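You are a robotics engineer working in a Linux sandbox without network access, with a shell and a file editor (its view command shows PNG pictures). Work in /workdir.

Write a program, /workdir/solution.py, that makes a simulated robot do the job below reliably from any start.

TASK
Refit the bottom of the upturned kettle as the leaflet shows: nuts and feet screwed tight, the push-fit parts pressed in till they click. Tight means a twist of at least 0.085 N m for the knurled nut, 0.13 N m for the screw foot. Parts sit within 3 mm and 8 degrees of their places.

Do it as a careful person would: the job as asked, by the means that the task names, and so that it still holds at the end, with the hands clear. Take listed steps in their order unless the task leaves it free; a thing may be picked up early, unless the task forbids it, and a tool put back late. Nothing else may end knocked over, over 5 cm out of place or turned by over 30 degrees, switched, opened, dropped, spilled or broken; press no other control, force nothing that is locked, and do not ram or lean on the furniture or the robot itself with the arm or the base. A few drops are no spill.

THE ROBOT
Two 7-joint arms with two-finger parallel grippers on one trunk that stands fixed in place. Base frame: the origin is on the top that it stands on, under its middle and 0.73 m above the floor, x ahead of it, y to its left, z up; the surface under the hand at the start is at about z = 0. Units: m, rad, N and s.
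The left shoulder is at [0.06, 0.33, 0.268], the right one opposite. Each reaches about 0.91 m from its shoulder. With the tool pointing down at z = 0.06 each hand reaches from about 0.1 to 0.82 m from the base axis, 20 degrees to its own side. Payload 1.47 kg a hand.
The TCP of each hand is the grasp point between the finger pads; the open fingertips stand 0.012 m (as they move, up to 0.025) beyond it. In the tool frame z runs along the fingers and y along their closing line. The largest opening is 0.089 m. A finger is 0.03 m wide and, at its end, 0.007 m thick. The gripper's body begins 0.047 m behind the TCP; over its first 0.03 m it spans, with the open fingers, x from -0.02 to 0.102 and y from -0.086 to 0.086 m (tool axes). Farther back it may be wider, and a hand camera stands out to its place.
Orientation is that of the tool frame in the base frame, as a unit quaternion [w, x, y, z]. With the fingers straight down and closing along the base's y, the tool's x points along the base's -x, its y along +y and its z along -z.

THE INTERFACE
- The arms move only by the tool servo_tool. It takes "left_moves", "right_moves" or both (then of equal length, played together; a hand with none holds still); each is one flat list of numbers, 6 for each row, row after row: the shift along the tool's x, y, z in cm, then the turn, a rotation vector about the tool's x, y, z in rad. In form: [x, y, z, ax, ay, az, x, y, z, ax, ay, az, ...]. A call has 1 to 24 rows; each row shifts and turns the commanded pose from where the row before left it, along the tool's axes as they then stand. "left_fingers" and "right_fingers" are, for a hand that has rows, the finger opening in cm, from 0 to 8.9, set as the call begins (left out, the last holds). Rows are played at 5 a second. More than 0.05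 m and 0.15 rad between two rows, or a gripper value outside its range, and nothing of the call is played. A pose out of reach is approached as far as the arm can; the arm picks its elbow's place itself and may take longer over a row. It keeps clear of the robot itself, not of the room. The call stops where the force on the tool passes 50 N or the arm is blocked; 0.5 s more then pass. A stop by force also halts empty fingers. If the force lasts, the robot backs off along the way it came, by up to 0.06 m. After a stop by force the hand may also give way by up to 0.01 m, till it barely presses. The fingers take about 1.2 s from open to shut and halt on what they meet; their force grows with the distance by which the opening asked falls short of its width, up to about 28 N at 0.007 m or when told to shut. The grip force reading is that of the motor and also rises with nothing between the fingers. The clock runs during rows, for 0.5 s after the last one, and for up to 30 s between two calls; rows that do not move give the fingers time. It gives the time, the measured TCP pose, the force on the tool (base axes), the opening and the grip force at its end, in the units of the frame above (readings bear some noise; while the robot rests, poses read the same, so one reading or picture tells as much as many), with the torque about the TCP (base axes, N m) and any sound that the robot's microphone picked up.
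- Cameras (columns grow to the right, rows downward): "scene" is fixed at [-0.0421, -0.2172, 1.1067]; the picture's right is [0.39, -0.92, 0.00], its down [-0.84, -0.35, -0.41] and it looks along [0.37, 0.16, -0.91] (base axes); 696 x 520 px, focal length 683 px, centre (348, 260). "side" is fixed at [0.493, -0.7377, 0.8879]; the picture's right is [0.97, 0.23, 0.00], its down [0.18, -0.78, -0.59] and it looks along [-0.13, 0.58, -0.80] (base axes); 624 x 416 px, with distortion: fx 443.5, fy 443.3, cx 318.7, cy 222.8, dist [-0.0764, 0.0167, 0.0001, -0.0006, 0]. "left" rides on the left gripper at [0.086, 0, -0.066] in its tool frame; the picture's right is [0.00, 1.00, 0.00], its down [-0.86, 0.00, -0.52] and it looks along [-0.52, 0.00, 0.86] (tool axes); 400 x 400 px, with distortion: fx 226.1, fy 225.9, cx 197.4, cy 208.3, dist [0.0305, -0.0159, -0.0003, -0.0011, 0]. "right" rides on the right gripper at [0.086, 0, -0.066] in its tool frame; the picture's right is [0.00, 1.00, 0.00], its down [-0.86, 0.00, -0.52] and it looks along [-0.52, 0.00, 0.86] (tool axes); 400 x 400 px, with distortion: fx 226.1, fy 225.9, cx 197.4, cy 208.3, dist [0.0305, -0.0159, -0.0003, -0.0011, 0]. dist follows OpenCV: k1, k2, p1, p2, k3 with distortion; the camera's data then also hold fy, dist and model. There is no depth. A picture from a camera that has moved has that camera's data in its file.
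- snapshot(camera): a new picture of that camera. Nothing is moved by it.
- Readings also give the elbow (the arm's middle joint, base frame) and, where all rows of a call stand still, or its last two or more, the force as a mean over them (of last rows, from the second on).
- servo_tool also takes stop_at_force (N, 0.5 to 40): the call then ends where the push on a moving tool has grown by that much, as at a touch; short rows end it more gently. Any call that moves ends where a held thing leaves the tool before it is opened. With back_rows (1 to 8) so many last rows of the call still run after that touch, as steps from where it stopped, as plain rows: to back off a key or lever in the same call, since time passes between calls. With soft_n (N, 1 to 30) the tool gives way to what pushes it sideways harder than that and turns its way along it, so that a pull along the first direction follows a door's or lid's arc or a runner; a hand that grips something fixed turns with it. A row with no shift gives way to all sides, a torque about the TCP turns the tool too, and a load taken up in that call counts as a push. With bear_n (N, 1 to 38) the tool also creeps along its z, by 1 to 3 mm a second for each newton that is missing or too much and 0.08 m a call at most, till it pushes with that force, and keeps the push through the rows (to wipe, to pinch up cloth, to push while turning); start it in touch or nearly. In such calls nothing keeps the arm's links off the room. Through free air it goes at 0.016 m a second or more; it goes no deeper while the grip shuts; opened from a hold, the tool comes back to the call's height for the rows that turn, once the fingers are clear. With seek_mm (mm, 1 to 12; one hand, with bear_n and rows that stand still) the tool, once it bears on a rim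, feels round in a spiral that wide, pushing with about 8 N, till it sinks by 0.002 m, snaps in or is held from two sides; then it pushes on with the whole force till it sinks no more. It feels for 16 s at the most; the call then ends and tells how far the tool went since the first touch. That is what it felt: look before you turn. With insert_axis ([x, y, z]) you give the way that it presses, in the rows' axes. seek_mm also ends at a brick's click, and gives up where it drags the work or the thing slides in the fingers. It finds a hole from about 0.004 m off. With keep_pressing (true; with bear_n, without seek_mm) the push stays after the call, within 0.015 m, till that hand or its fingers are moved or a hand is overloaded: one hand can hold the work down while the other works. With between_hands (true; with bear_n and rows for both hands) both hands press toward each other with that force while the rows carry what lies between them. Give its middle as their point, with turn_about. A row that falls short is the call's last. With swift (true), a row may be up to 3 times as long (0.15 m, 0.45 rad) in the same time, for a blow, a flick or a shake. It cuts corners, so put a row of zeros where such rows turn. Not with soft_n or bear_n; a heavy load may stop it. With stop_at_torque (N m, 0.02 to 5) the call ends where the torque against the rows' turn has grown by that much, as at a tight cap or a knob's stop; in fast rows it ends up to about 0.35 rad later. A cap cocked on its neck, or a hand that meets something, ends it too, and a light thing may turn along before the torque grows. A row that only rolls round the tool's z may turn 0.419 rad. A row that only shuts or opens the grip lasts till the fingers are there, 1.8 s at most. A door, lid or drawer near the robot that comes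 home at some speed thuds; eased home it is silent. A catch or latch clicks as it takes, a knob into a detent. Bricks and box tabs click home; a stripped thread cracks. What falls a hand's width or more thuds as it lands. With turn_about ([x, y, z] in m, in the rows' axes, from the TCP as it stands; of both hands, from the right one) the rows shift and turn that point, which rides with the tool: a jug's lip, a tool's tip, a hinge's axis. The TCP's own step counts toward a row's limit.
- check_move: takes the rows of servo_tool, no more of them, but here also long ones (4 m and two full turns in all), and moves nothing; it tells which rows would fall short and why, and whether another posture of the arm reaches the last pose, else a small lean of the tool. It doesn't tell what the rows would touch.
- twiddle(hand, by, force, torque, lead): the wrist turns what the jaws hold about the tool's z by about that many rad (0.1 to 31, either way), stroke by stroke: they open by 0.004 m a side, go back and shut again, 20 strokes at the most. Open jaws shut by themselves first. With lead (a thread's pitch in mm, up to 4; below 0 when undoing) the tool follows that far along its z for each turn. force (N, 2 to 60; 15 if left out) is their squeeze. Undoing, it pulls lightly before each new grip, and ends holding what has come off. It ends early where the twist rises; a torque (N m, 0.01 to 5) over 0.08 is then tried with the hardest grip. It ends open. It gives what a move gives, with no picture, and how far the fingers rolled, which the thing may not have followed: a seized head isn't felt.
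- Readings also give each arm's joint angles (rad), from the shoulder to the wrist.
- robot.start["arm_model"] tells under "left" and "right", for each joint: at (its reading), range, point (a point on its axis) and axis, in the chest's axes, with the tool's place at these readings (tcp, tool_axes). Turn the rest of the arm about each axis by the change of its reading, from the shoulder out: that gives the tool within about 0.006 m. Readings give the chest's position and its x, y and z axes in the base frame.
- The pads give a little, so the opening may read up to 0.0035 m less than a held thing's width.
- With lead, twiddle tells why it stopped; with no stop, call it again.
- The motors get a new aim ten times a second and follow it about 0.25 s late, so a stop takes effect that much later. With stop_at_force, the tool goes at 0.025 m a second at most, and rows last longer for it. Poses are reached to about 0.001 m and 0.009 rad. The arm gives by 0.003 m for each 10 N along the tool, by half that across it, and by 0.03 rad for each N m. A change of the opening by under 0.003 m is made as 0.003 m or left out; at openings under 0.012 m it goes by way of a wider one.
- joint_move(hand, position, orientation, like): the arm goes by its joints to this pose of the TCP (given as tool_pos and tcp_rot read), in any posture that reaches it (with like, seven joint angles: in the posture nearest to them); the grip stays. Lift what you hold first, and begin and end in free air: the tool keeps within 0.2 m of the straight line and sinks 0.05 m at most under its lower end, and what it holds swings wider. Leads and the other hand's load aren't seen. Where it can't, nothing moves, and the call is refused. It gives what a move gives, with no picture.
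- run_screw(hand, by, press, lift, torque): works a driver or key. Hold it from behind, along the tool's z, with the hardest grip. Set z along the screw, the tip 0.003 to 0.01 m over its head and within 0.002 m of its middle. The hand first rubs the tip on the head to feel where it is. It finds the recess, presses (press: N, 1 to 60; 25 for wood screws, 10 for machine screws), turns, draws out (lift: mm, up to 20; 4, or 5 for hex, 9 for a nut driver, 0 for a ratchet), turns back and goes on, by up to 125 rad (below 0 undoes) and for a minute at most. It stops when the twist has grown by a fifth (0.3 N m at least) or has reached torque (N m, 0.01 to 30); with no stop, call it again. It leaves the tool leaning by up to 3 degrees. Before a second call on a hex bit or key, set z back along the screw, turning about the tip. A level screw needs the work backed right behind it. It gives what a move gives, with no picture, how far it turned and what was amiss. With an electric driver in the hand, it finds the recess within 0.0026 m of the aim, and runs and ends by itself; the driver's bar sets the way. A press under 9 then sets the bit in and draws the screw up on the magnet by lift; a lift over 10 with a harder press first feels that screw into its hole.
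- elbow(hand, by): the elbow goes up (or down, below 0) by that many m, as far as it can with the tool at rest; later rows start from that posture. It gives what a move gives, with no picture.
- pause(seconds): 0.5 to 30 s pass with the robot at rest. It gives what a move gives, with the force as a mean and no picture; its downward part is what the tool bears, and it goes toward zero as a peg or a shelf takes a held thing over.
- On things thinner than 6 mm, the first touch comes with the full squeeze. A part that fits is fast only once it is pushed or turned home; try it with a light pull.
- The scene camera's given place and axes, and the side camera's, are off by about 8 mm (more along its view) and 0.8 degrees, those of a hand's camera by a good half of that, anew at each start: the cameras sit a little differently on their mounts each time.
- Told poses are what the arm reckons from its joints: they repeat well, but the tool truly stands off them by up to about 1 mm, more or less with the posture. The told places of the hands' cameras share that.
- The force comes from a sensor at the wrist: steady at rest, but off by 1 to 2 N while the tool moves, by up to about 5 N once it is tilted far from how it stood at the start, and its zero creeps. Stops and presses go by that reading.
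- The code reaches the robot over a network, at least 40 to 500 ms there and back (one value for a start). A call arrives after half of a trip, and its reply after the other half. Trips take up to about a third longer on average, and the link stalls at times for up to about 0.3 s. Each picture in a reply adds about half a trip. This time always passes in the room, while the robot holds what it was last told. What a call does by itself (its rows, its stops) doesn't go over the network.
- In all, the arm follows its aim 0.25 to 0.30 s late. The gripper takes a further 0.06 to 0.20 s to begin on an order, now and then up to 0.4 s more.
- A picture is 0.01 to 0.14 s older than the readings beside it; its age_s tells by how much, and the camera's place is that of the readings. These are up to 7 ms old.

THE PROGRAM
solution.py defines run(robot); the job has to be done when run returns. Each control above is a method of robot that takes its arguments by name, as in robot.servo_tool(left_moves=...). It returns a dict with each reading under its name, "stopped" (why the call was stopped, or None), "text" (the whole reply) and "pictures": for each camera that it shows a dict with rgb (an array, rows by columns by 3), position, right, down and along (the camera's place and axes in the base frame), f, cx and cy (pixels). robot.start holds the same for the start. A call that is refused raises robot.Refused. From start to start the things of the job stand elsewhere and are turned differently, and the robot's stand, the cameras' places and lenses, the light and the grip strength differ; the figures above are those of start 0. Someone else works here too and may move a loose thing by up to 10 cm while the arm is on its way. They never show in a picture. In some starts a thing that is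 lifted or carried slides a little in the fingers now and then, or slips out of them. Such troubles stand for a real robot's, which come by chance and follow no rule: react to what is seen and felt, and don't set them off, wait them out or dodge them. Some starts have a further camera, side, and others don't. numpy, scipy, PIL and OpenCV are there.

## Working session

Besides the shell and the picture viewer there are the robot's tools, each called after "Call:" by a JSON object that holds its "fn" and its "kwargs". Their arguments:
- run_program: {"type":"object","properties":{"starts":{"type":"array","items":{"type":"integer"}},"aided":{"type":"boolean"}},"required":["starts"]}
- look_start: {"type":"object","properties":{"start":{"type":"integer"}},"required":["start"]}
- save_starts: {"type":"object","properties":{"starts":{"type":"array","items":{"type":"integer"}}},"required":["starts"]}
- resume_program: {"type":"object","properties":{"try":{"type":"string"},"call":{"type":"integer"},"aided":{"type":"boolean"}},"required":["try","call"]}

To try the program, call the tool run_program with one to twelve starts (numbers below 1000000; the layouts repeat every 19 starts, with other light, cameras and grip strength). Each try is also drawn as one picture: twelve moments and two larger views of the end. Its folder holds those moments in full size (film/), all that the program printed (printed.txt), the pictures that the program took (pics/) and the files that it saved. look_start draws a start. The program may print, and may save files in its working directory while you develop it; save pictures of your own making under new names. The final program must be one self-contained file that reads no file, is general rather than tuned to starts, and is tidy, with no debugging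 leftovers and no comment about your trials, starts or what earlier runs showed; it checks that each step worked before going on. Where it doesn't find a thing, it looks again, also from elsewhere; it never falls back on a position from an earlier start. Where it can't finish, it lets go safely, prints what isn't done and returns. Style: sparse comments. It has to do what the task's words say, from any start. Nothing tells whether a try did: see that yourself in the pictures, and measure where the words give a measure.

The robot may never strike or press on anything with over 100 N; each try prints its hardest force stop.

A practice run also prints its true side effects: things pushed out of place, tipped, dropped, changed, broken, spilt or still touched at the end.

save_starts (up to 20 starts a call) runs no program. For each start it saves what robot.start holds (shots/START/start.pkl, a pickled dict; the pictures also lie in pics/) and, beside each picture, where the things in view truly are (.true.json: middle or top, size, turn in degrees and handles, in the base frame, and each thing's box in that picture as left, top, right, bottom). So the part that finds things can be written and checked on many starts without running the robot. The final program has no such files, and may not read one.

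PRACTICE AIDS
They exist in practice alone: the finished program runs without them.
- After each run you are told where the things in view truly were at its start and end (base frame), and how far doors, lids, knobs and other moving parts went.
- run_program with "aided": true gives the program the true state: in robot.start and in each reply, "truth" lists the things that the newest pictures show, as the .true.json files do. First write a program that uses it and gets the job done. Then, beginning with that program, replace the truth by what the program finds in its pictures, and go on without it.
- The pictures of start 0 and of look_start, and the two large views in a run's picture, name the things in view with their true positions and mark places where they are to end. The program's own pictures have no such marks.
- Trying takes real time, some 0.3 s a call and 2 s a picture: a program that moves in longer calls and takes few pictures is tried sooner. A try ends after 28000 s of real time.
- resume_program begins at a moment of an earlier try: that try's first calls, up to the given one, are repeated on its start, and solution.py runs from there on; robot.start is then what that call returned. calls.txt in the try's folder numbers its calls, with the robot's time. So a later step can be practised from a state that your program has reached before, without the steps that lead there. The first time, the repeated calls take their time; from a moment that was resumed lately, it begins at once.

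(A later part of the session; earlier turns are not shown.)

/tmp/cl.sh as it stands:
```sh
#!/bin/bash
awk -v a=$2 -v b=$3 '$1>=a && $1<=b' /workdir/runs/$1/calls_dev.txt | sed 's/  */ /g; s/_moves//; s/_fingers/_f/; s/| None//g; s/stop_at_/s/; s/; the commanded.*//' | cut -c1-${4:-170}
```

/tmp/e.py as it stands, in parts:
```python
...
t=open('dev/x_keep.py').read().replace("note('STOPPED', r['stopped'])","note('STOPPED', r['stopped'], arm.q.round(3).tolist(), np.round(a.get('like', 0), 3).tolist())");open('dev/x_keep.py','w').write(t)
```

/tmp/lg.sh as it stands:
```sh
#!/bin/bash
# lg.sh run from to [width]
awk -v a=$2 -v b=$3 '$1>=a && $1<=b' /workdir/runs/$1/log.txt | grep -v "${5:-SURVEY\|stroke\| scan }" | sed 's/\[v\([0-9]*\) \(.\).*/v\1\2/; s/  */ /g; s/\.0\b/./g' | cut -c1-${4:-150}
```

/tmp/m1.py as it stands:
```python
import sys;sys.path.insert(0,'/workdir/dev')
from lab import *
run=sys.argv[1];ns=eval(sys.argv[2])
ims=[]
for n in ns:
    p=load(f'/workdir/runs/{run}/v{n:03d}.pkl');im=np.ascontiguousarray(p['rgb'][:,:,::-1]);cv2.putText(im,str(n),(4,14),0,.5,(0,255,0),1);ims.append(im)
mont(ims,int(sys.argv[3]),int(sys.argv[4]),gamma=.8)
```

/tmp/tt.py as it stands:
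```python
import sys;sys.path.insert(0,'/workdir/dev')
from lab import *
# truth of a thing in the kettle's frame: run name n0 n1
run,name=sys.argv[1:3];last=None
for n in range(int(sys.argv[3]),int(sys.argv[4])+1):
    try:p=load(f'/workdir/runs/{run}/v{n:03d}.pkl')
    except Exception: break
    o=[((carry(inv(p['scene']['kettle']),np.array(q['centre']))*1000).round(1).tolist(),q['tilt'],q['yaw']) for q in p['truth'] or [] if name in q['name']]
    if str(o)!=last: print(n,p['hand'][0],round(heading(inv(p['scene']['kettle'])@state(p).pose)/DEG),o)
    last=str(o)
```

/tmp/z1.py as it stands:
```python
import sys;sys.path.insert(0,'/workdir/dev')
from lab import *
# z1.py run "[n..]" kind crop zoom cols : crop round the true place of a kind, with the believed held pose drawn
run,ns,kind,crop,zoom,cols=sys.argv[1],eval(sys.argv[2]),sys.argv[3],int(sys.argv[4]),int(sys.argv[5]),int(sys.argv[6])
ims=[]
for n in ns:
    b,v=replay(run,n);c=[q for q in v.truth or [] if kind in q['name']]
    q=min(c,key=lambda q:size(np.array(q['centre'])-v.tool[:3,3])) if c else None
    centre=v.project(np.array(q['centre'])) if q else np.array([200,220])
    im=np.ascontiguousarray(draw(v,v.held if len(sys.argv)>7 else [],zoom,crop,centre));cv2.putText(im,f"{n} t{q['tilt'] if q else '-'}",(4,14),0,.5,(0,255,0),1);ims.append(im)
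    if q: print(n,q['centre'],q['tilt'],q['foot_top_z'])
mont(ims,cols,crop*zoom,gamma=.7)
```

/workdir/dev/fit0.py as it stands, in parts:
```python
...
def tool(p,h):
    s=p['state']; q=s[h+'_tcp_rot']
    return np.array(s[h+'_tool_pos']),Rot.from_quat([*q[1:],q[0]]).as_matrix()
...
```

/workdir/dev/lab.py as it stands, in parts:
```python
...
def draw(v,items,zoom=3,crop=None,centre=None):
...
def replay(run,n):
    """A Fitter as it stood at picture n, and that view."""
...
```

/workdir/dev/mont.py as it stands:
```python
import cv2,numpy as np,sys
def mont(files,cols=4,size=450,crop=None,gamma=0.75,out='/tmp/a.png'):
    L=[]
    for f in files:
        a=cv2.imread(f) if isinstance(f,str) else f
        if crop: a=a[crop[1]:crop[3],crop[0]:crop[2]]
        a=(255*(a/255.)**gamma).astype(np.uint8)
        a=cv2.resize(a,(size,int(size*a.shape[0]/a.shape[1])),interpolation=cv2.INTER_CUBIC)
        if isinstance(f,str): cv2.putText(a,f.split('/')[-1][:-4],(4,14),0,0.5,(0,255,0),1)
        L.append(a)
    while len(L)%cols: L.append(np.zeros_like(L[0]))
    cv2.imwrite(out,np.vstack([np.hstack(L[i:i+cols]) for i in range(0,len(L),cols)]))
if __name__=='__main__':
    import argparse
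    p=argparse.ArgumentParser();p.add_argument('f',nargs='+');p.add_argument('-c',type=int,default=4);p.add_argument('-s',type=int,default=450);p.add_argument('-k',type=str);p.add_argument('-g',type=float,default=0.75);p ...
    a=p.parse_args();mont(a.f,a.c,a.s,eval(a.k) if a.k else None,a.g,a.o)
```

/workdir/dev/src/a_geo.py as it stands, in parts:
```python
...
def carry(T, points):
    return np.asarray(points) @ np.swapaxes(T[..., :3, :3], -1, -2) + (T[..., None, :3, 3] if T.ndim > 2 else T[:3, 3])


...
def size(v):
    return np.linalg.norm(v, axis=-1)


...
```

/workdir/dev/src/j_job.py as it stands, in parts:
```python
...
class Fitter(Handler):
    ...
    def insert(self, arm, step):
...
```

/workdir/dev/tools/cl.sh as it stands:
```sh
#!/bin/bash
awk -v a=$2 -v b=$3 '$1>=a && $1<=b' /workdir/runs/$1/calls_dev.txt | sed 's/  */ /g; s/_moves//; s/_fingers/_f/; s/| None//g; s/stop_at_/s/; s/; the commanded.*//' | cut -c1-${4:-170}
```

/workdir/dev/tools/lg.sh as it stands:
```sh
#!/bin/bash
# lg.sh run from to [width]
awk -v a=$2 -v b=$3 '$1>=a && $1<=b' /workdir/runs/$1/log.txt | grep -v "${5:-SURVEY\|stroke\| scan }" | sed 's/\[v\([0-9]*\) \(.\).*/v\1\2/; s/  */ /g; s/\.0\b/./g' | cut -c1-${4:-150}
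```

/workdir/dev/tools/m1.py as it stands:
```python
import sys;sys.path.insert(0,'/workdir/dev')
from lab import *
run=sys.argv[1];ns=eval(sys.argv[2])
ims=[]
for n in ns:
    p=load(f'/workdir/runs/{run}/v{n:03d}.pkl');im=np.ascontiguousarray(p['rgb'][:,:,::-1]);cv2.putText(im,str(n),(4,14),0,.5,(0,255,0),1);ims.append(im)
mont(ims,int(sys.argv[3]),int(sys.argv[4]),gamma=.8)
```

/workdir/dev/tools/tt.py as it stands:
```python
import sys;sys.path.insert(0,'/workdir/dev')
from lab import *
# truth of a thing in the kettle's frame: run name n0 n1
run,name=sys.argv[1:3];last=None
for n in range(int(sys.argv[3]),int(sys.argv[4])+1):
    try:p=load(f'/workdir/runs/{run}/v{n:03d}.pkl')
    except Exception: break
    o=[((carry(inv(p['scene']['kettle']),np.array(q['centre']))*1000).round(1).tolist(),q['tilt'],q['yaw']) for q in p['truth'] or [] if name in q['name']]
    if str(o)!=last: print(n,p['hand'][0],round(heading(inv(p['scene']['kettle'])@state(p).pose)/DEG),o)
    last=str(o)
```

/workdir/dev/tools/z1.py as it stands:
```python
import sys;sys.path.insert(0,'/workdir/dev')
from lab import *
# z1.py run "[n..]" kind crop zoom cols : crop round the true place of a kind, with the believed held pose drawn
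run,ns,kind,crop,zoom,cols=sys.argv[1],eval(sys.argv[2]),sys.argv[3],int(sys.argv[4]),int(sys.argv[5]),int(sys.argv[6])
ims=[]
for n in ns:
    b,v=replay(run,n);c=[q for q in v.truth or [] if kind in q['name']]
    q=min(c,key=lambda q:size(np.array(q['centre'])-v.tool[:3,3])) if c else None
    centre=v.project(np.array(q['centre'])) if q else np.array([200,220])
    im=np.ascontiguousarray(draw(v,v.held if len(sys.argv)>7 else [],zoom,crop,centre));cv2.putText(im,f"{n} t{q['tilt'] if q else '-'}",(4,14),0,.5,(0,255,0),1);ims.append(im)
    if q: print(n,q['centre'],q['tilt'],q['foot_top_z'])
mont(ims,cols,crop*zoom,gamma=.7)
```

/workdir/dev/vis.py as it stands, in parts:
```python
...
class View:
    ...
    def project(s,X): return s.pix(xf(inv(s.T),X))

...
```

```bash
cd /workdir && cat dev/src/g_spot.py
```

```text
# ---------------------------------------------------------------- finding the parts

# Each paint against the table's colour: hue and its spread (degrees), strength and its spread (logarithmic).
PAINTS = {"white": (44, 9, 0.19, 0.3), "beige": (53, 7, 0.3, 0.22), "brass": (68, 9, 0.9, 0.45), "amber": (53, 6, 1.1, 0.3),
          "rubber": (40, 6, 0.78, 0.25), "brown": (27, 8, 0.58, 0.35), "red": (7, 10, 1.05, 0.45), "green": (155, 22, 0.42, 0.5),
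          "blue": (-114, 22, 0.5, 0.5), "wood": (45, 6, 0.6, 0.25), "dark": (25, 40, 0.14, 0.5)}
CLOSE = 0.215
TINT_MIX = np.float32([[1, 0, 1 / 12], [-1, 1, 1 / 12], [0, -1, 1 / 12]])


class Thing:
    def __init__(self, kind, pose, trust):
        self.kind, self.pose, self.trust = kind, pose, trust
        self.rivals, self.evidence, self.eyes = [], [], []
        self.propped = self.doubtful = self.measured = self.expected = False
        self.shifts = self.misses = 0
        self.width = None

    @property
    def middle(self):
        return carry(self.pose, self.kind.middle)

    @property
    def solid(self):
        return self.pose, self.kind.body

    @property
    def weight(self):
        return self.trust * max(self.kind.extent) ** 0.4

    @property
    def upright(self):
        return self.pose[2, 2] > 0.97

    def filling(self):
        """Points that fill the thing."""
        low, high = bounds(self.kind.body)
        points = np.stack(np.meshgrid(*np.linspace(low, high, 11).T), -1).reshape(-1, 3)
        return carry(self.pose, points[depth(self.kind.body, points) < 0.2 * MM])


def tints(view, clear):
    """How each pixel's colour (two numbers) and lightness differ from the table round it."""
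    logs = np.log(cv2.GaussianBlur(view.rgb, (0, 0), 0.8) + 8) @ TINT_MIX
    small, clear = cv2.resize(logs, None, fx=0.25, fy=0.25, interpolation=cv2.INTER_AREA), clear[2::4, 2::4]
    usual = np.median(small[clear], 0)
    plain = clear & (size((small - usual)[..., :2]) < 0.15)
    filled = small[tuple(ndimage.distance_transform_edt(~plain, return_distances=False, return_indices=True))]
    table = (cv2.medianBlur(np.uint8(np.clip((filled - usual) * 300 + 128, 0, 255)), 29) - 128.0) / 300 + usual
    for _ in range(2):
        weight = np.float32(clear & (size(small - table) < 0.05))[..., None] * np.ones(3)
        table = (cv2.GaussianBlur(small * weight, (0, 0), 3) + 0.03 * table) / (cv2.GaussianBlur(weight, (0, 0), 3) + 0.03)
    return logs - cv2.resize(np.float32(table), logs.shape[1::-1])


class Evidence:
    """For each pixel and paint a vote, from -1 (bare table) to 1."""

    def __init__(self, view, clear):
        self.view, self.clear = view, clear
        tint = tints(view, clear)
        colour = size(tint[..., :2])
        strength = np.hypot(colour, np.minimum(tint[..., 2], 0) * 0.5 * (colour < 0.25))
        peak = np.maximum(cv2.dilate(strength, np.ones((4, 4), np.uint8)), 0.13)
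        peak = np.where(strength > 0.25, np.minimum(peak, 1.6 * strength), peak)
        self.filled = np.clip((strength / peak - 0.52) * 6, -1, 1) * clear
        hue = np.degrees(np.arctan2(tint[..., 1], tint[..., 0]))
        self.votes = {}
        for paint, (own, spread, strong, leeway) in PAINTS.items():
            miss = (wrap(hue - own, 360) / spread) ** 2 + (np.log(peak / strong) / leeway) ** 2
            if paint in ("white", "beige", "dark"):
                miss += (np.maximum(tint[..., 2] + 0.04 if paint == "dark" else -tint[..., 2] - 0.06, 0) / 0.04) ** 2
            self.votes[paint] = np.float32(np.minimum(self.filled, 0) + np.maximum(self.filled, 0) * np.exp(-miss / 2))

    def stamps(self, kind, poses):
        """For each pose: the corner of a patch of the picture, and which prism shows in each of its pixels."""
        eyes = carry(np.linalg.inv(poses), self.view.pose[None, :3, 3])[:, 0]
        rims = []
        for prism in kind.body:
            rim = outline(prism, max(prism[2:4]) / 2.5)[0]
            rims.append(self.view.project(carry(poses, np.vstack([np.c_[rim, np.full(len(rim), np.clip(z, 0, kind.extent[2]))] for z in prism[5:7]]))))
        every = np.concatenate(rims, 1)
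        centres = np.c_[kind.body[:, :2], kind.body[:, 5:7].mean(1)]
        for i, eye in enumerate(eyes):
            corner = np.floor(every[i].min(0)).astype(int) - 5
            stamp = np.zeros(np.minimum(every[i].max(0) - corner + 6, 900).astype(int)[::-1], np.uint8)
            for j in np.argsort(-size(centres - eye)):
                if not kind.body[j, 7]:
                    cv2.fillConvexPoly(stamp, cv2.convexHull(np.int32(16 * shrunk(rims[j][i] - corner))), int(j) + 1, shift=4)
            if kind is SEAL:
                ends = [cv2.fillConvexPoly(0 * stamp, np.int32(16 * (end - corner)), 1, shift=4) for end in np.split(rims[1][i], 2)]
                stamp[ends[0] & ends[1] > 0] = 0
            yield corner, stamp

    def rate(self, kind, corner, stamp, reach=0):
        """The votes for a stamp at each shift within reach."""
        wide = np.array(stamp.shape[::-1]) + 2 * reach
        total = 0
        for paint in set(kind.paints):
            own = np.float32([0] + [paint == other for other in kind.paints])[stamp]
            total = total + cv2.matchTemplate(patch(self.votes[paint], corner - reach, wide), own, cv2.TM_CCORR)
        return total

    def candidates(self, kind, pixel, area):
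        """The best pose for each way of resting that fits a patch of the kind's paint."""
        for rest, period in kind.rests:
            origin = self.view.on_level(pixel, carry(rest, kind.middle)[2])[0] * (1, 1, 0)
            spacing = np.clip(0.005 / size(kind.extent[:2]) * 2, 0.08, 0.3)
            poses = np.array([at(*origin, yaw) @ rest for yaw in np.linspace(0, period, int(period / spacing) + 1, endpoint=False)])
            best = (0,)
            for pose, (corner, stamp) in zip(poses, self.stamps(kind, poses)):
                covers = np.count_nonzero(stamp)
                if not 0.12 * covers < area < 4 * covers:
                    break
                reach = int(2 + 0.5 * np.sqrt(covers))
                _, score, _, shift = cv2.minMaxLoc(self.rate(kind, corner, stamp, reach))
                if score > best[0]:
                    best = score, pose, corner, np.array(shift) - reach, stamp
            if best[0]:
                score, pose, corner, shift, stamp = best
                middle = carry(pose, kind.middle)
                pose = moved(pose, self.view.on_level(self.view.project(middle) + shift, middle[2])[0] - middle)
                yield score * (1 if rest is kind.rests[0][0] else 0.94), kind, pose, corner + shift, stamp

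    def quality(self, kind, corner, stamp, lenient):
        """Votes inside count for a thing; its paint running on round it, and pixels not seen, count against it."""
        wide, inside = stamp.shape[::-1], np.uint8(stamp > 0)
        near = cv2.dilate(inside, np.ones((9, 9), np.uint8)) > 0
        ring = near & ~cv2.dilate(inside, np.ones((3, 3), np.uint8)).astype(bool)
        spill = np.maximum(patch(self.votes[kind.paint], corner, wide)[ring], 0).mean()
        clear = patch(np.float32(self.clear), corner, wide)
        votes, shown = self.rate(kind, corner, stamp)[0, 0] / inside.sum(), clear[stamp > 0].mean()
        strict = votes - 2 * spill - 0.5 * (1 - clear[near].mean())
        return max(strict, 0.45 * (votes / max(shown, 0.45) - 2 * spill)) if lenient else strict

    def things(self, sought=None):
        """What the picture shows; of a sought kind also what is faint and far off."""
        found, tried, whole = [], set(), copy.deepcopy(self.votes)
        for _ in range(2):
            options = []
            for paint, votes in self.votes.items():
                _, _, stats, centres = cv2.connectedComponentsWithStats(cv2.morphologyEx(np.uint8(votes > 0.35), cv2.MORPH_CLOSE, np.ones((3, 3))))
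                for area, pixel in zip(stats[1:, 4], centres[1:]):
                    if area > 14 and (paint, *pixel) not in tried:
                        tried.add((paint, *pixel))
                        options += [option for kind in KINDS if kind.paint == paint for option in self.candidates(kind, pixel, area)]
            for score, kind, pose, corner, stamp in sorted(options, key=lambda option: -option[0]):
                quality = self.quality(kind, corner, stamp, kind is sought)
                if quality > (0.1 if kind is sought and apart(pose, self.view.pose) > CLOSE else 0.25):
                    thing = Thing(kind, pose, quality)
                    thing.rivals = [Thing(other, T, votes / score) for votes, other, T, _, _ in options
                                    if score >= votes > 0.6 * score and size(carry(T, other.middle) - thing.middle) < 0.012]
                    found.append(thing)
                    self.forget(corner, stamp, kind)
        self.votes = whole
        return found

    def forget(self, corner, stamp, kind):
        shift = np.float32([[1, 0, corner[0]], [0, 1, corner[1]]])
        taken = cv2.warpAffine(cv2.dilate(stamp, np.ones((3, 3), np.uint8)), shift, tuple(self.view.limits), flags=cv2.INTER_NEAREST) > 0
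        own = np.max([self.votes[paint] for paint in kind.paints], 0)
        for votes in self.votes.values():
            votes[taken & (votes < own + 0.7)] = 0


def shrunk(corners):
    """Takes off the half pixel that drawing a polygon adds."""
    out = corners - corners.mean(0)
    return corners - 0.5 * out / (size(out)[:, None] + 1e-6)


def patch(image, corner, wide):
    """A part of an image, with zeros where it lies outside."""
    return cv2.warpAffine(image, np.float32([[1, 0, -corner[0]], [0, 1, -corner[1]]]), tuple(int(w) for w in wide), flags=cv2.INTER_NEAREST)


def centred(kind):
    """A kind's shape with its origin in the middle."""
    return kind.body - np.r_[kind.middle[:2], 0, 0, 0, kind.middle[2], kind.middle[2], 0]


def edge_score(views, body, pose, others=()):
    return np.mean([edge_scores(view, pose[None], *shown_edges(view, body, pose, others))[0] for view in views])


def sharpen(views, kind, pose, span=0.003):
    """Fits a part that rests on a level to the edges in pictures."""
    body, pose = centred(kind), pose @ at(*kind.middle)
    turns = bool(kind.period > 0 or abs(pose[2, 2]) < 0.9)
    swing = min(0.008 / size(kind.extent[:2]), 0.3)
    pose = search(views, body, pose, grid(FLAT, (span, 0.00075), (span, 0.00075), (swing * turns, swing / 3)), every=1 + (kind is COVER) * 3)
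    return refine(views, body, pose, FLAT[:2 + turns], reaches=(2, 1.5, 1.5, 1.2))[0] @ at(*-kind.middle)


def sharpen_propped(views, kind, pose):
    """The same for a part that may lean or lie on something."""
    body, pose = centred(kind), pose @ at(*kind.middle)
    sight = views[-1].pose[:3, 3] - pose[:3, 3]
    axis = np.cross(UP, pose[:3, 2 if abs(pose[2, 2]) < 0.7 else 0])
    free = np.vstack([np.r_[sight / sight[2], 0, 0, 0], np.r_[0, 0, 0, axis], FLAT])
    fits = []
    for step in grid(free, (0.006, 0.003), (0.5, 0.25)) + free[0] * 0.006:
        T = search(views, body, nudged(pose, step), grid(FLAT, (0.002, 0.001), (0.002, 0.001), (0.2, 0.1)), every=2)
        fits.append((edge_score(views, body, T), T))
    pose = max(fits, key=lambda fit: fit[0])[1]
    return refine(views, body, pose, np.vstack([FLAT, np.r_[UP, 0, 0, 0], free[1]]), reaches=(2, 1.5, 1.5, 1.2))[0] @ at(*-kind.middle)


def decide(thing):
    """Settles by edges and colours in close pictures which of its rivals a thing is."""
    views = [evidence.view for evidence in thing.evidence]
    rated = []
    for rival in thing.rivals:
        pose = (sharpen_propped if thing.propped and len(views) > 1 else sharpen)(views, rival.kind, rival.pose)
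        votes = sum(evidence.rate(rival.kind, *next(evidence.stamps(rival.kind, pose[None])))[0, 0] for evidence in thing.evidence)
        rated.append((edge_score(views, rival.kind.body, pose) + 0.12 * rival.expected, votes, rival.kind, pose))
    most = max(1, *[votes for _, votes, _, _ in rated])
    rated = sorted([(sharp + 0.6 * votes / most, kind, pose) for sharp, votes, kind, pose in rated], key=lambda option: -option[0])
    note("decide", len(views), thing.propped, [(round(float(s), 2), k.name, T[2, :3].round(1).tolist()) for s, k, T in rated[:4]])  # DEV
    _, thing.kind, thing.pose = rated[0]
    close = len(rated) > 1 and rated[1][0] > rated[0][0] - 0.05
    thing.doubtful = len(views) < 2 and (close or thing.propped)
    thing.expected = not thing.doubtful
    if len(views) > 1 and not thing.propped:
        thing.pose = sharpen(views[-1:], thing.kind, thing.pose, 0.0015)
```

```bash
cd /workdir && python3 /tmp/z1.py 040_start80 "[121,122,125,128,133]" "screw foot" 56 5 5; cat dev/lab.py | head -70
```

```text
121 [0.29, -0.184, 0.007] 0 [0.0, 0.015]
122 [0.29, -0.184, 0.007] 0 [0.0, 0.015]
125 [0.439, 0.201, 0.009] 90 [-0.004, 0.021]
133 [0.284, -0.234, 0.007] 0 [0.0, 0.015]
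import os;os.environ.setdefault('OMP_NUM_THREADS','1');os.environ.setdefault('OPENBLAS_NUM_THREADS','1')
import glob,pickle,time,sys,json
for _f in sorted(glob.glob('/workdir/dev/src/*.py')): exec(compile(open(_f).read(),_f,'exec'))
sys.path.insert(0,'/workdir/dev')
from mont import mont
def load(f): return pickle.load(open(f,'rb'))
CAL0=dict(zip(('left','right'),load('/workdir/dev/cal0.pkl')))
class Snap: pass
def state(p):
    st=p['state'];h=min(('left','right'),key=lambda h:size(np.array(st[h+'_tool_pos'])-p['position']));a=Snap();w,x,y,z=st[h+'_tcp_rot']
    a.name=h;a.pose=at(*st[h+'_tool_pos']);a.pose[:3,:3]=Rotation.from_quat([x,y,z,w]).as_matrix();a.opening=min(st[h+'_gripper_width'],.0889);return a
def view0(f,cal=CAL0):
    p=load(f);a=state(p);v=View(p,cal[a.name],hand_solids(a));v.arm=a;return v
def draw(v,items,zoom=3,crop=None,centre=None):
    im=cv2.resize(np.uint8(v.rgb[:,:,::-1]),None,fx=zoom,fy=zoom,interpolation=cv2.INTER_CUBIC);allp=[]
    for k,(pose,body) in enumerate(items):
        uv=v.project(carry(pose,shown_edges(v,body,pose,[o for j,o in enumerate(items) if j!=k])[0]));allp.append(uv)
        for u in uv: cv2.circle(im,tuple(int(a*16) for a in (u+.5)*zoom-.5),13,[(0,255,0),(0,255,255),(255,0,255)][k%3],-1,cv2.LINE_AA,4)
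    if crop:
        if centre is None: centre=(allp[0].min(0)+allp[0].max(0))/2 if len(allp[0]) else (200,200)
        c=np.clip(centre,crop/2,400-crop/2).astype(int)-crop//2; im=im[c[1]*zoom:(c[1]+crop)*zoom,c[0]*zoom:(c[0]+crop)*zoom]
    return im
KET=at(0.40485,-0.12038,0.1547,-np.pi/2)
def show(T): return f'{(T[:3,3]*1000).round(2)} yaw {heading(T)/DEG:.2f}'
STARTS=list(range(19))+[19,22,27,1008,5003]
def sviews(i):
    s=load(f'/workdir/shots/{i}/start.pkl');out=[]
    for h in('left','right'):
        p=dict(s['pictures'][h]);p['state']=s;a=state(p);v=View(p,screens=hand_solids(a));v.arm=a;out.append(v)
    return out
def rview(run,n,lens=None):
    p=load(f'/workdir/runs/{run}/v{n:03d}.pkl');h=p['hand'];st=p['state']
    class R: pass
    r=R();r.start=dict(st);r.start['arm_model']=ARM_MODEL(run)
    b=Scene(r);arm=b.arms[h=='right'];arm.lens=p['lens'] if lens is None else lens[h]
    v=b.view(arm,p);v.truth=p['truth'];v.body=b;return v
def ARM_MODEL(run):
    return load('/workdir/shots/0/start.pkl')['arm_model']
RUNS=[f'032_start{i}' for i in (3,4,5,7,8,10,12,14,15,16,17,18)]
def scene_of(run): return load(f'/workdir/runs/{run}/scene.pkl')
def nviews(run): return len(glob.glob(f'/workdir/runs/{run}/v*.pkl'))
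def sv(run,n,sc=None):
    sc=sc or scene_of(run);v=rview(run,n,sc['lens']);b=v.body
    b.kettle,b.leaflet,b.walls,b.room=sc['kettle'],sc['leaflet'],sc['walls'],sc['room'];return v
def note(*a): print(*a) if os.environ.get('V') else None
def called(*a): pass
def keep(*a): pass
KN={k.name:k for k in KINDS+[COVER]}
np.set_printoptions(precision=3,suppress=True,linewidth=170)
def replay(run,n):
    """A Fitter as it stood at picture n, and that view."""
    p=load(f'/workdir/runs/{run}/v{n:03d}.pkl');sc=p['scene']
    class R: pass
    r=R();r.start=dict(p['state']);r.start['arm_model']=ARM_MODEL(run)
    f=f'/workdir/runs/{run}/model.pkl'
    if os.path.exists(f): r.start['arm_model']=load(f)
    b=Fitter(r);b.kettle,b.leaflet,b.walls,b.room,b.bare=sc['kettle'],sc['leaflet'],sc['walls'],sc['room'],sc['bare']
    b.fitted=STEPS[:sc['fitted']];b.loose=[Thing(KN[k],T,t) for k,T,t in sc['loose']]
    for a,q in zip(b.arms,sc['parking']): a.lens=sc['lens'][a.name];a.parking=q
    arm=b.arms[p['hand']=='right']
    if sc['held']: t=Thing(KN[sc['held'][0]],sc['held'][1],1);t.width=sc['held'][2];arm.hold(t)
    v=b.view(arm,p);v.truth=p['truth'];return b,v
def tdesc(t): return f"{t.kind.name} {(t.middle*1000).round()} z{t.pose[2,:3].round(0)} {t.trust:.2f}"
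```

View /tmp/a.png

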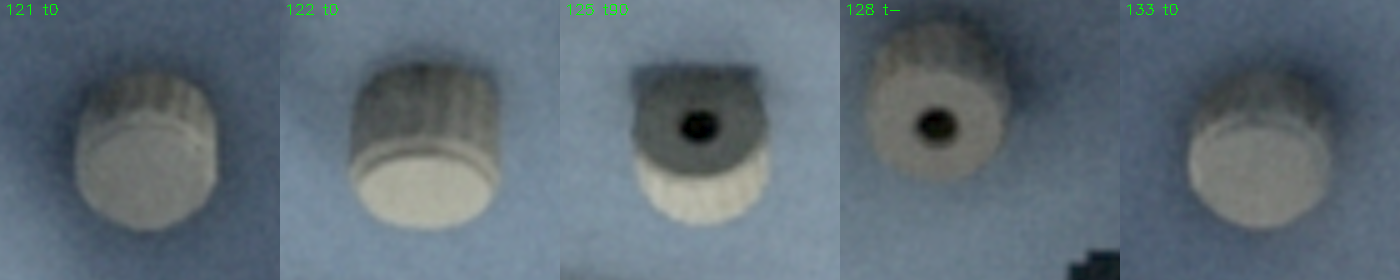

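```bash
cd /workdir && /tmp/lg.sh 040_start80 2060 2120 170 "scan\|stroke"; /tmp/cl.sh 040_start80 2083 2096 200; echo ...; /tmp/lg.sh 040_start80 2225 2470 150 "scan\|stroke\|kettle\|draw"; /tmp/cl.sh 040_start80 2400 2446 190
```

```text
 2066.2 1205 v142l
 2066.2 1205 put [460. 340. 11.4] drop 2.7 lean 60 6.97
 2076.6 1212 plan screw foot left cost 6.23 5.33 lean 30 [0. 0. 1.] [460. 340. 11.4] [ 0.97 0.26 -0. ]
 2082.8 1216 v143l
 2082.8 1216 decide 1 False [(1.19, 'screw foot', [1., 0.3, -0.]), (0.99, 'screw foot', [0., 1., 0.]), (0.91, 'screw foot', [0., 0., 1.]), (0.84, 'screw foot', [0., 0., -
 2082.8 1216 plan screw foot left cost 5.94 5.33 lean 30 [0. 0. 1.] [462.1 343.2 11.4] [ 0.97 0.26 -0. ]
 2091.1 1221 STOPPED stopped in row 1 (left hand): the force on the tool passed its limit at 50 N (the readings are from after the stop); the commanded pose is now the me
 2091.1 1221 pick width 0. of 18.6 off [ 0.55 0.53 -3.66]
 2095.5 1225 v144l
 2095.5 1225 TROUBLE the fingers did not close on the screw foot
 2095.5 1225 STEP screw foot
 2095.5 1225 plan screw foot left cost 2.05 1.44 lean 0 final [245.5 -91.6 7.3] [0. 0. 1.]
 2102.2 1229 v145l
 2102.2 1229 decide 1 False [(1.06, 'screw foot', [0., 0., 1.]), (1.01, 'screw foot', [0., 0., -1.]), (0.98, 'screw foot', [0., 1., 0.])]
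 2108.1 1233 v146l
 2108.1 1233 decide 2 False [(1.13, 'screw foot', [0., 0., 1.]), (1., 'screw foot', [0., 0., -1.]), (0.72, 'screw foot', [0., 1., 0.])]
 2108.1 1233 plan screw foot left cost 1.93 1.44 lean 0 final [243.8 -92.5 7.3] [0. 0. 1.]
 2113.2 1237 v147l
 2113.2 1237 decide 3 False [(1.23, 'screw foot', [0., 0., 1.]), (1.11, 'screw foot', [0., 0., 1.]), (1.02, 'screw foot', [0., 0., -1.]), (0.92, 'screw foot', [0., 1., 0.
 2113.2 1237 plan screw foot left cost 1.89 1.44 lean 0 final [243.5 -92. 7.3] [0. 0. 1.]
 2085.0 1217 servo l p [467.2 353.3 57.8] w 30.8 g 0.0 F [-0.4 -1.4 0.3] M [ 0.19 -0.08 -0.03] {'left': 2}  
 2086.8 1218 servo l p [469.1 351.7 33.3] w 30.8 g 0.0 F [-0.4 -1.3 0.3] M [ 0.18 -0.08 -0.04] {'sforce': 5, 'left': 5}  
 2088.0 1219 servo l p [467.4 353. 32.6] w 30.8 g 0.1 F [-0.4 -1.4 0.3] M [ 0.19 -0.07 -0.06] {'left': 2}  
 2089.2 1220 servo l p [468.2 352.8 33. ] w 30.8 g 0.0 F [-0.4 -1.3 0.4] M [ 0.18 -0.07 -0.06] {'left': 2}  
 2091.1 1221 servo l p [469.7 354.4 35.9] w 0.0 g 22.9 F [ 1.4 -0.3 3.7] M [ 0.14 -0.09 -0.02] {'left': 1, 'left_f': 0.0} | stopped in row 1 (left hand): the force on the tool passed its limit at 50 N
 2092.8 1222 servo l p [468.4 353.1 34.4] w 30.8 g 0.1 F [-0.5 -1.3 0.3] M [ 0.18 -0.07 -0.05] {'left': 1, 'left_f': 3.06}  
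 2094.2 1223 servo l p [466.9 353.2 82.9] w 30.8 g 0.1 F [-0.4 -1.4 0.2] M [ 0.18 -0.06 -0.05] {'left': 3}  
 2095.5 1224 pause l p [467. 353. 82.6] w 30.8 g 0.0 F [-0.4 -1.4 0.3] M [ 0.19 -0.07 -0.04] {'seconds': 0.5}  
...
 2233.5 1297 v151l
 2233.5 1297 STEP screw foot
 2233.5 1297 plan screw foot left cost 1.97 1.41 lean 0 final [460.9 321. 7.3] [0. 0. 1.]
 2240.9 1302 v152l
 2240.9 1302 decide 2 False [(0.87, 'screw foot', [0., 0., 1.]), (0.86, 'screw foot', [0., 1., 0.]), (0.8, 'screw foot', [0., 0., -1.])]
 2240.9 1302 plan screw foot left cost 1.82 1.41 lean 0 final [462.1 325.3 7.3] [0. 0. 1.]
 2247.3 1305 pick width 22. of 18.6 off [ 0.01 0.08 -0.14]
 2248.6 1307 v153l
 2254.9 1312 v154l
 2258. 1315 v155l
 2263.5 1319 over [ 0.37 -0.06 12.2 ]
 2265. 1320 down [ 0.17 -0.06 9.3 ] limit 6.4
 2282.4 1321 SEEK [0.87 0.54 8.9 ] 
 2300.6 1323 SEEK [-0.53 1.24 7.4 ] 
 2319.1 1325 SEEK [0.67 1.54 8.1 ] 
 2326.3 1329 TROUBLE the screw foot does not go onto its seat
 2332.6 1334 v156l
 2332.6 1334 put [440. 260. 7.3] drop 0. lean 0 1.19
 2343.3 1341 STEP screw foot
 2343.3 1341 plan screw foot left cost 1.85 1.41 lean 0 final [440. 260. 7.3] [0. 0. 1.]
 2346. 1344 v157l
 2346. 1344 decide 1 False [(0.97, 'screw foot', [0., 0., 1.]), (0.87, 'screw foot', [0., 1., 0.]), (0.87, 'screw foot', [0., 0., -1.]), (0.85, 'screw
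 2346. 1344 plan screw foot left cost 1.85 1.41 lean 0 final [436.7 257.8 7.3] [0. 0. 1.]
 2354.4 1349 pick width 21.6 of 18.6 off [-0.13 0.25 0.06]
 2355.7 1351 v158l
 2363.4 1356 v159l
 2366.5 1359 v160l
 2373.9 1364 over [ 0.51 -0.31 11.5 ]
 2375.4 1365 down [ 0.61 -0.41 9.3 ] limit 6.4
 2392.9 1366 SEEK [ 0.11 -0.71 9. ] 
 2411.2 1368 SEEK [-1.59 1.69 8.4 ] 
 2425.7 1370 STOPPED stopped in row 3 (left hand): it sank and bears again, or is held from two sides; the commanded pose is now the measured one [0.7
 2425.7 1370 SEEK [0.21 8.99 2.8 ] : it sank and bears again, or is held from
 2431.8 1376 arc -170 155 height -0.2
 2445.4 1383 STOPPED stopped in row 1 (left hand): the held thing left the tool; the commanded pose is now the measured one [0.654, 0.021, 0.262, 2.03
 2445.4 1383 TROUBLE the screw foot slipped out
 2448.1 1385 STEP screw foot
 2448.1 1385 SURVEY left 162 left 1746 70
 2454.8 1389 v161l
 2454.8 1389 SURVEY left 94 left 1606 69
 2461.1 1393 v162l
 2461.1 1393 SURVEY left 131 left 1521 68
 2411.2 1368 servo l p [348.9 -48. 226. ] w 21.6 g 27.9 F [ 1.5 -3.4 5.3] M [ 0.21 -0.12 -0.03] {'bear_n': 6, 'seek_mm': 3, 'left': 3}  
 2412.2 1369 servo l p [348.8 -47.9 225.9] w 21.6 g 28.4 F [ 0.3 -1.3 3.1] M [ 0.24 -0.11 -0.02] {'left': 1}  
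 2425.7 1370 servo l p [350.7 -40.7 220.4] w 21.2 g 27.8 F [ 0.8 -0.6 1.8] M [ 0.24 -0.12 -0.01] {'bear_n': 6, 'seek_mm': 4, 'left': 3} | stopped in row 3 (left hand): it sank and bears agai
 2426.7 1371 servo l p [350.6 -41.1 220.2] w 21.2 g 28.5 F [0. 0.4 3.6] M [ 0.24 -0.09 -0.02] {'left': 1}  
 2427.7 1372 servo l p [350.7 -41. 220. ] w 21.2 g 28.1 F [0.1 0.3 3.2] M [ 0.24 -0.1 -0.01] {'left': 1}  
 2428.8 1373 servo l p [351.3 -41. 219.1] w 21.2 g 28.2 F [0.3 0.3 3.9] M [ 0.24 -0.09 -0.02] {'left': 1}  
 2429.8 1374 servo l p [351.1 -40.4 217.8] w 21.2 g 27.5 F [ 0.7 -0.2 3.6] M [ 0.24 -0.09 -0.02] {'left': 1}  
 2430.8 1375 servo l p [350.9 -40.6 217.4] w 21.2 g 28.0 F [0.6 0.2 5. ] M [ 0.27 -0.07 -0.02] {'left': 1}  
 2431.8 1376 servo l p [351.1 -40.5 217.4] w 21.2 g 28.3 F [ 0.4 -0.1 2.8] M [ 0.27 -0.08 -0.02] {'left': 1}  
 2434.1 1377 servo l p [351.7 -41.7 219.5] w 20.9 g 28.0 F [ 1.3 -4.1 4.2] M [ 0.11 -0.11 0.02] {'storque': 0.1, 'left': 7}  
 2438.7 1378 servo l p [350.6 -40.1 216.6] w 24.8 g 0.1 F [-0.4 -1.8 0. ] M [ 0.24 -0.05 -0.03] {'left': 16, 'left_f': 2.46}  
 2439.9 1379 servo l p [351.2 -44.9 221.5] w 24.8 g 0.1 F [-0.3 -1.6 0.1] M [ 0.22 -0.03 -0.03] {'left': 2}  
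 2441.1 1380 servo l p [350. -45.7 222.6] w 24.8 g 0.1 F [-0.4 -1.8 0.2] M [ 0.26 -0.05 -0.03] {'left': 2}  
 2442.3 1381 servo l p [351.1 -44.9 221.4] w 24.8 g 0.1 F [-0.5 -1.8 0.1] M [ 0.25 -0.06 -0.04] {'left': 2}  
 2444.0 1382 servo l p [351.4 -45.1 223.4] w 0.0 g 21.8 F [-0.7 -1.6 3. ] M [ 0.24 -0.04 -0.04] {'left': 1, 'left_f': 0.0}  
 2445.4 1383 servo l p [351.7 -44.9 223.4] w 0.0 g 22.8 F [-0.3 -1.8 0.7] M [ 0.25 -0.03 -0.02] {'left': 1} | stopped in row 1 (left hand): the held thing left the tool
```

```bash
cd /workdir && cat > /tmp/z3.py <<'E'
import sys;sys.path.insert(0,'/workdir/dev')
from lab import *
# z3.py "[(run,n),..]" kind crop zoom cols : crop round the believed place of a kind (loose nearest to the tool, or held)
items,kind,crop,zoom,cols=eval(sys.argv[1]),sys.argv[2],int(sys.argv[3]),int(sys.argv[4]),int(sys.argv[5])
ims=[]
for run,n in items:
    b,v=replay(run,n);c=[t.middle for t in b.loose if kind in t.kind.name]
    if v.held: c=[carry(v.held[0][0],v.arm.held.kind.middle)]
    p=min(c,key=lambda q:size(q-v.tool[:3,3])) if c else None
    centre=v.project(p) if p is not None and size(p-v.tool[:3,3])<.25 else np.array([200,220])
    im=np.ascontiguousarray(draw(v,[],zoom,crop,centre));cv2.putText(im,f"{run[-3:]} {n}",(4,14),0,.5,(0,255,0),1);ims.append(im)
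mont(ims,cols,crop*zoom,gamma=.7)
E
python3 /tmp/z3.py "[('040_start80',n) for n in (143,144,152,153,157,158)]" "screw foot" 80 3 6; /tmp/lg.sh 040_start89 1419 1520 170 "stroke"; python3 /tmp/tt.py 040_start89 cover 118 140
```

```text
 1419. 983 v108r
 1419. 983 kettle [455.07 -68.58] -89.42 0.71
 1419. 983 STEP bottom cover
 1419. 983 plan bottom cover right cost 1.94 0.45 lean 0 final [ 538.9 -403.3 22. ] [0. 0. 1.]
 1423.6 986 v109r
 1423.6 986 kettle [454.94 -68.75] -89.44 0.72
 1432.2 991 v110r
 1432.2 991 scan [('bottom cover', [538., -401., 22.], 0.53)]
 1432.2 991 plan bottom cover right cost 1.77 0.45 lean 0 final [ 538.5 -401.5 22. ] [0. 0. 1.]
 1441.3 997 pick width 35.9 of 35.6 off [ 0.17 -0.33 -0.75]
 1442.4 999 v111r
 1446.2 1001 HEARD thud
 1446.2 1001 STOPPED stopped (right hand): the held thing left the tool; the commanded pose is now the measured one [0.066, -0.091, 0.134, 1.965, 0.014, 1.258, 0.689] [0.
 1446.2 1001 TROUBLE stopped (right hand): the held thing left the tool; the commanded pose is now the measured one
 1446.2 1001 TROUBLE the bottom cover slipped out
 1446.2 1001 STEP bottom cover
 1446.2 1001 SURVEY right 228 left 1750 96
 1453.3 1004 v112r
 1453.3 1004 scan []
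 1453.3 1004 SURVEY right 80 left 1539 95
 1457.9 1007 v113r
 1457.9 1007 scan []
 1457.9 1007 SURVEY right 52 left 1468 94
 1457.9 1007 SURVEY right 423 left 1750 105
 1465.3 1011 v114r
 1465.3 1011 scan [('holder', [360., 152., 8.], 0.34)]
 1465.3 1011 SURVEY right 400 left 1352 104
 1472.9 1015 v115r
 1472.9 1015 scan [('screw foot', [124., -173., 7.], 0.37), ('screw foot', [184., -295., 7.], 0.48)]
 1472.9 1015 SURVEY right 207 left 971 103
 1481.2 1018 v116r
 1481.2 1018 scan []
 1481.2 1018 SURVEY right 187 left 780 102
 1485.9 1021 v117r
 1485.9 1021 scan [('screw foot', [124., -175., 7.], 0.5), ('screw foot', [185., -296., 7.], 0.54)]
 1485.9 1021 SURVEY right 137 left 606 101
 1494.2 1025 v118r
 1494.2 1025 scan []
 1494.2 1025 SURVEY right 103 left 474 100
 1500.2 1029 v119r
 1500.2 1029 scan []
 1500.2 1029 SURVEY right 76 left 371 99
 1508.3 1033 v120r
 1508.3 1033 scan []
 1508.3 1033 SURVEY right 64 left 302 98
 1517. 1037 v121r
 1517. 1037 scan []
 1517. 1037 SURVEY right 58 left 240 97
118 r 110 []
```

View /tmp/a.png

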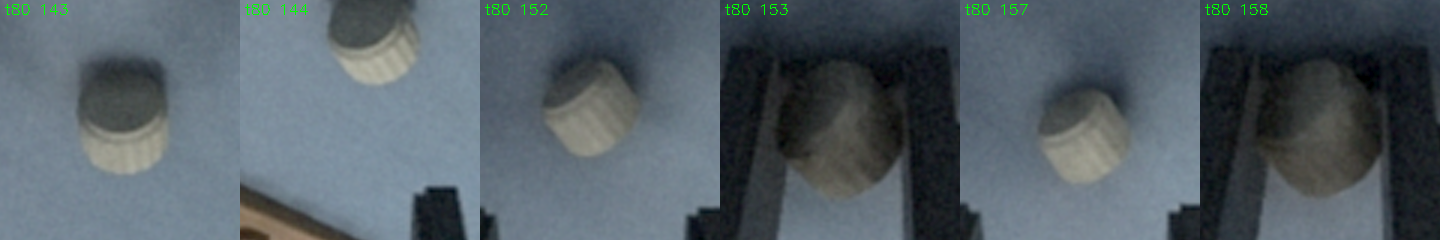

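```bash
cd /workdir && ls runs/040_start89/film | head -20; python3 /tmp/tt.py 040_start89 cover 108 170 | head; /tmp/cl.sh 040_start89 1440 1447 200; python3 /tmp/m1.py 040_start89 "[110,112,113,116]" 4 360
```

```text
00_0s.png
01_61s.png
02_121s.png
03_193s.png
04_302s.png
05_472s.png
06_647s.png
07_891s.png
08_1099s.png
09_1352s.png
10_1580s.png
11_1869s.png
108 r 0 [([332.6, 81.5, -132.7], 0, 53.0)]
109 r -30 [([333.3, 80.5, -132.7], 0, 53.0)]
110 r 113 [([333.0, 80.8, -132.7], 0, 53.0)]
111 r 113 [([333.0, 79.8, -132.7], 0, 53.0)]
112 r -133 []
 1441.3 997 servo r p [ 538.5 -401.1 62. ] w 35.9 g 27.6 F [-0.4 0. -0.7] M [ 0.04 -0.06 0.01] {'right': 1, 'right_f': 0.0}  
 1442.4 998 pause r p [ 538.5 -401.1 62. ] w 35.9 g 27.4 F [-0.5 0. 0.3] M [ 0.07 -0.02 0. ] {'seconds': 0.5}  
 1443.8 1000 servo r p [ 538. -400.9 111.1] w 35.9 g 27.5 F [-0.2 0.1 -2.1] M [-0.02 -0.08 -0.01] {'right': 3}  
 1446.2 1001 joint r p [ 504. -237. 289.2] w 6.1 g 1.1 F [-0.1 0.1 -0.7] M [-0.02 -0.07 0. ] {} | stopped (right hand): the held thing left the tool
```

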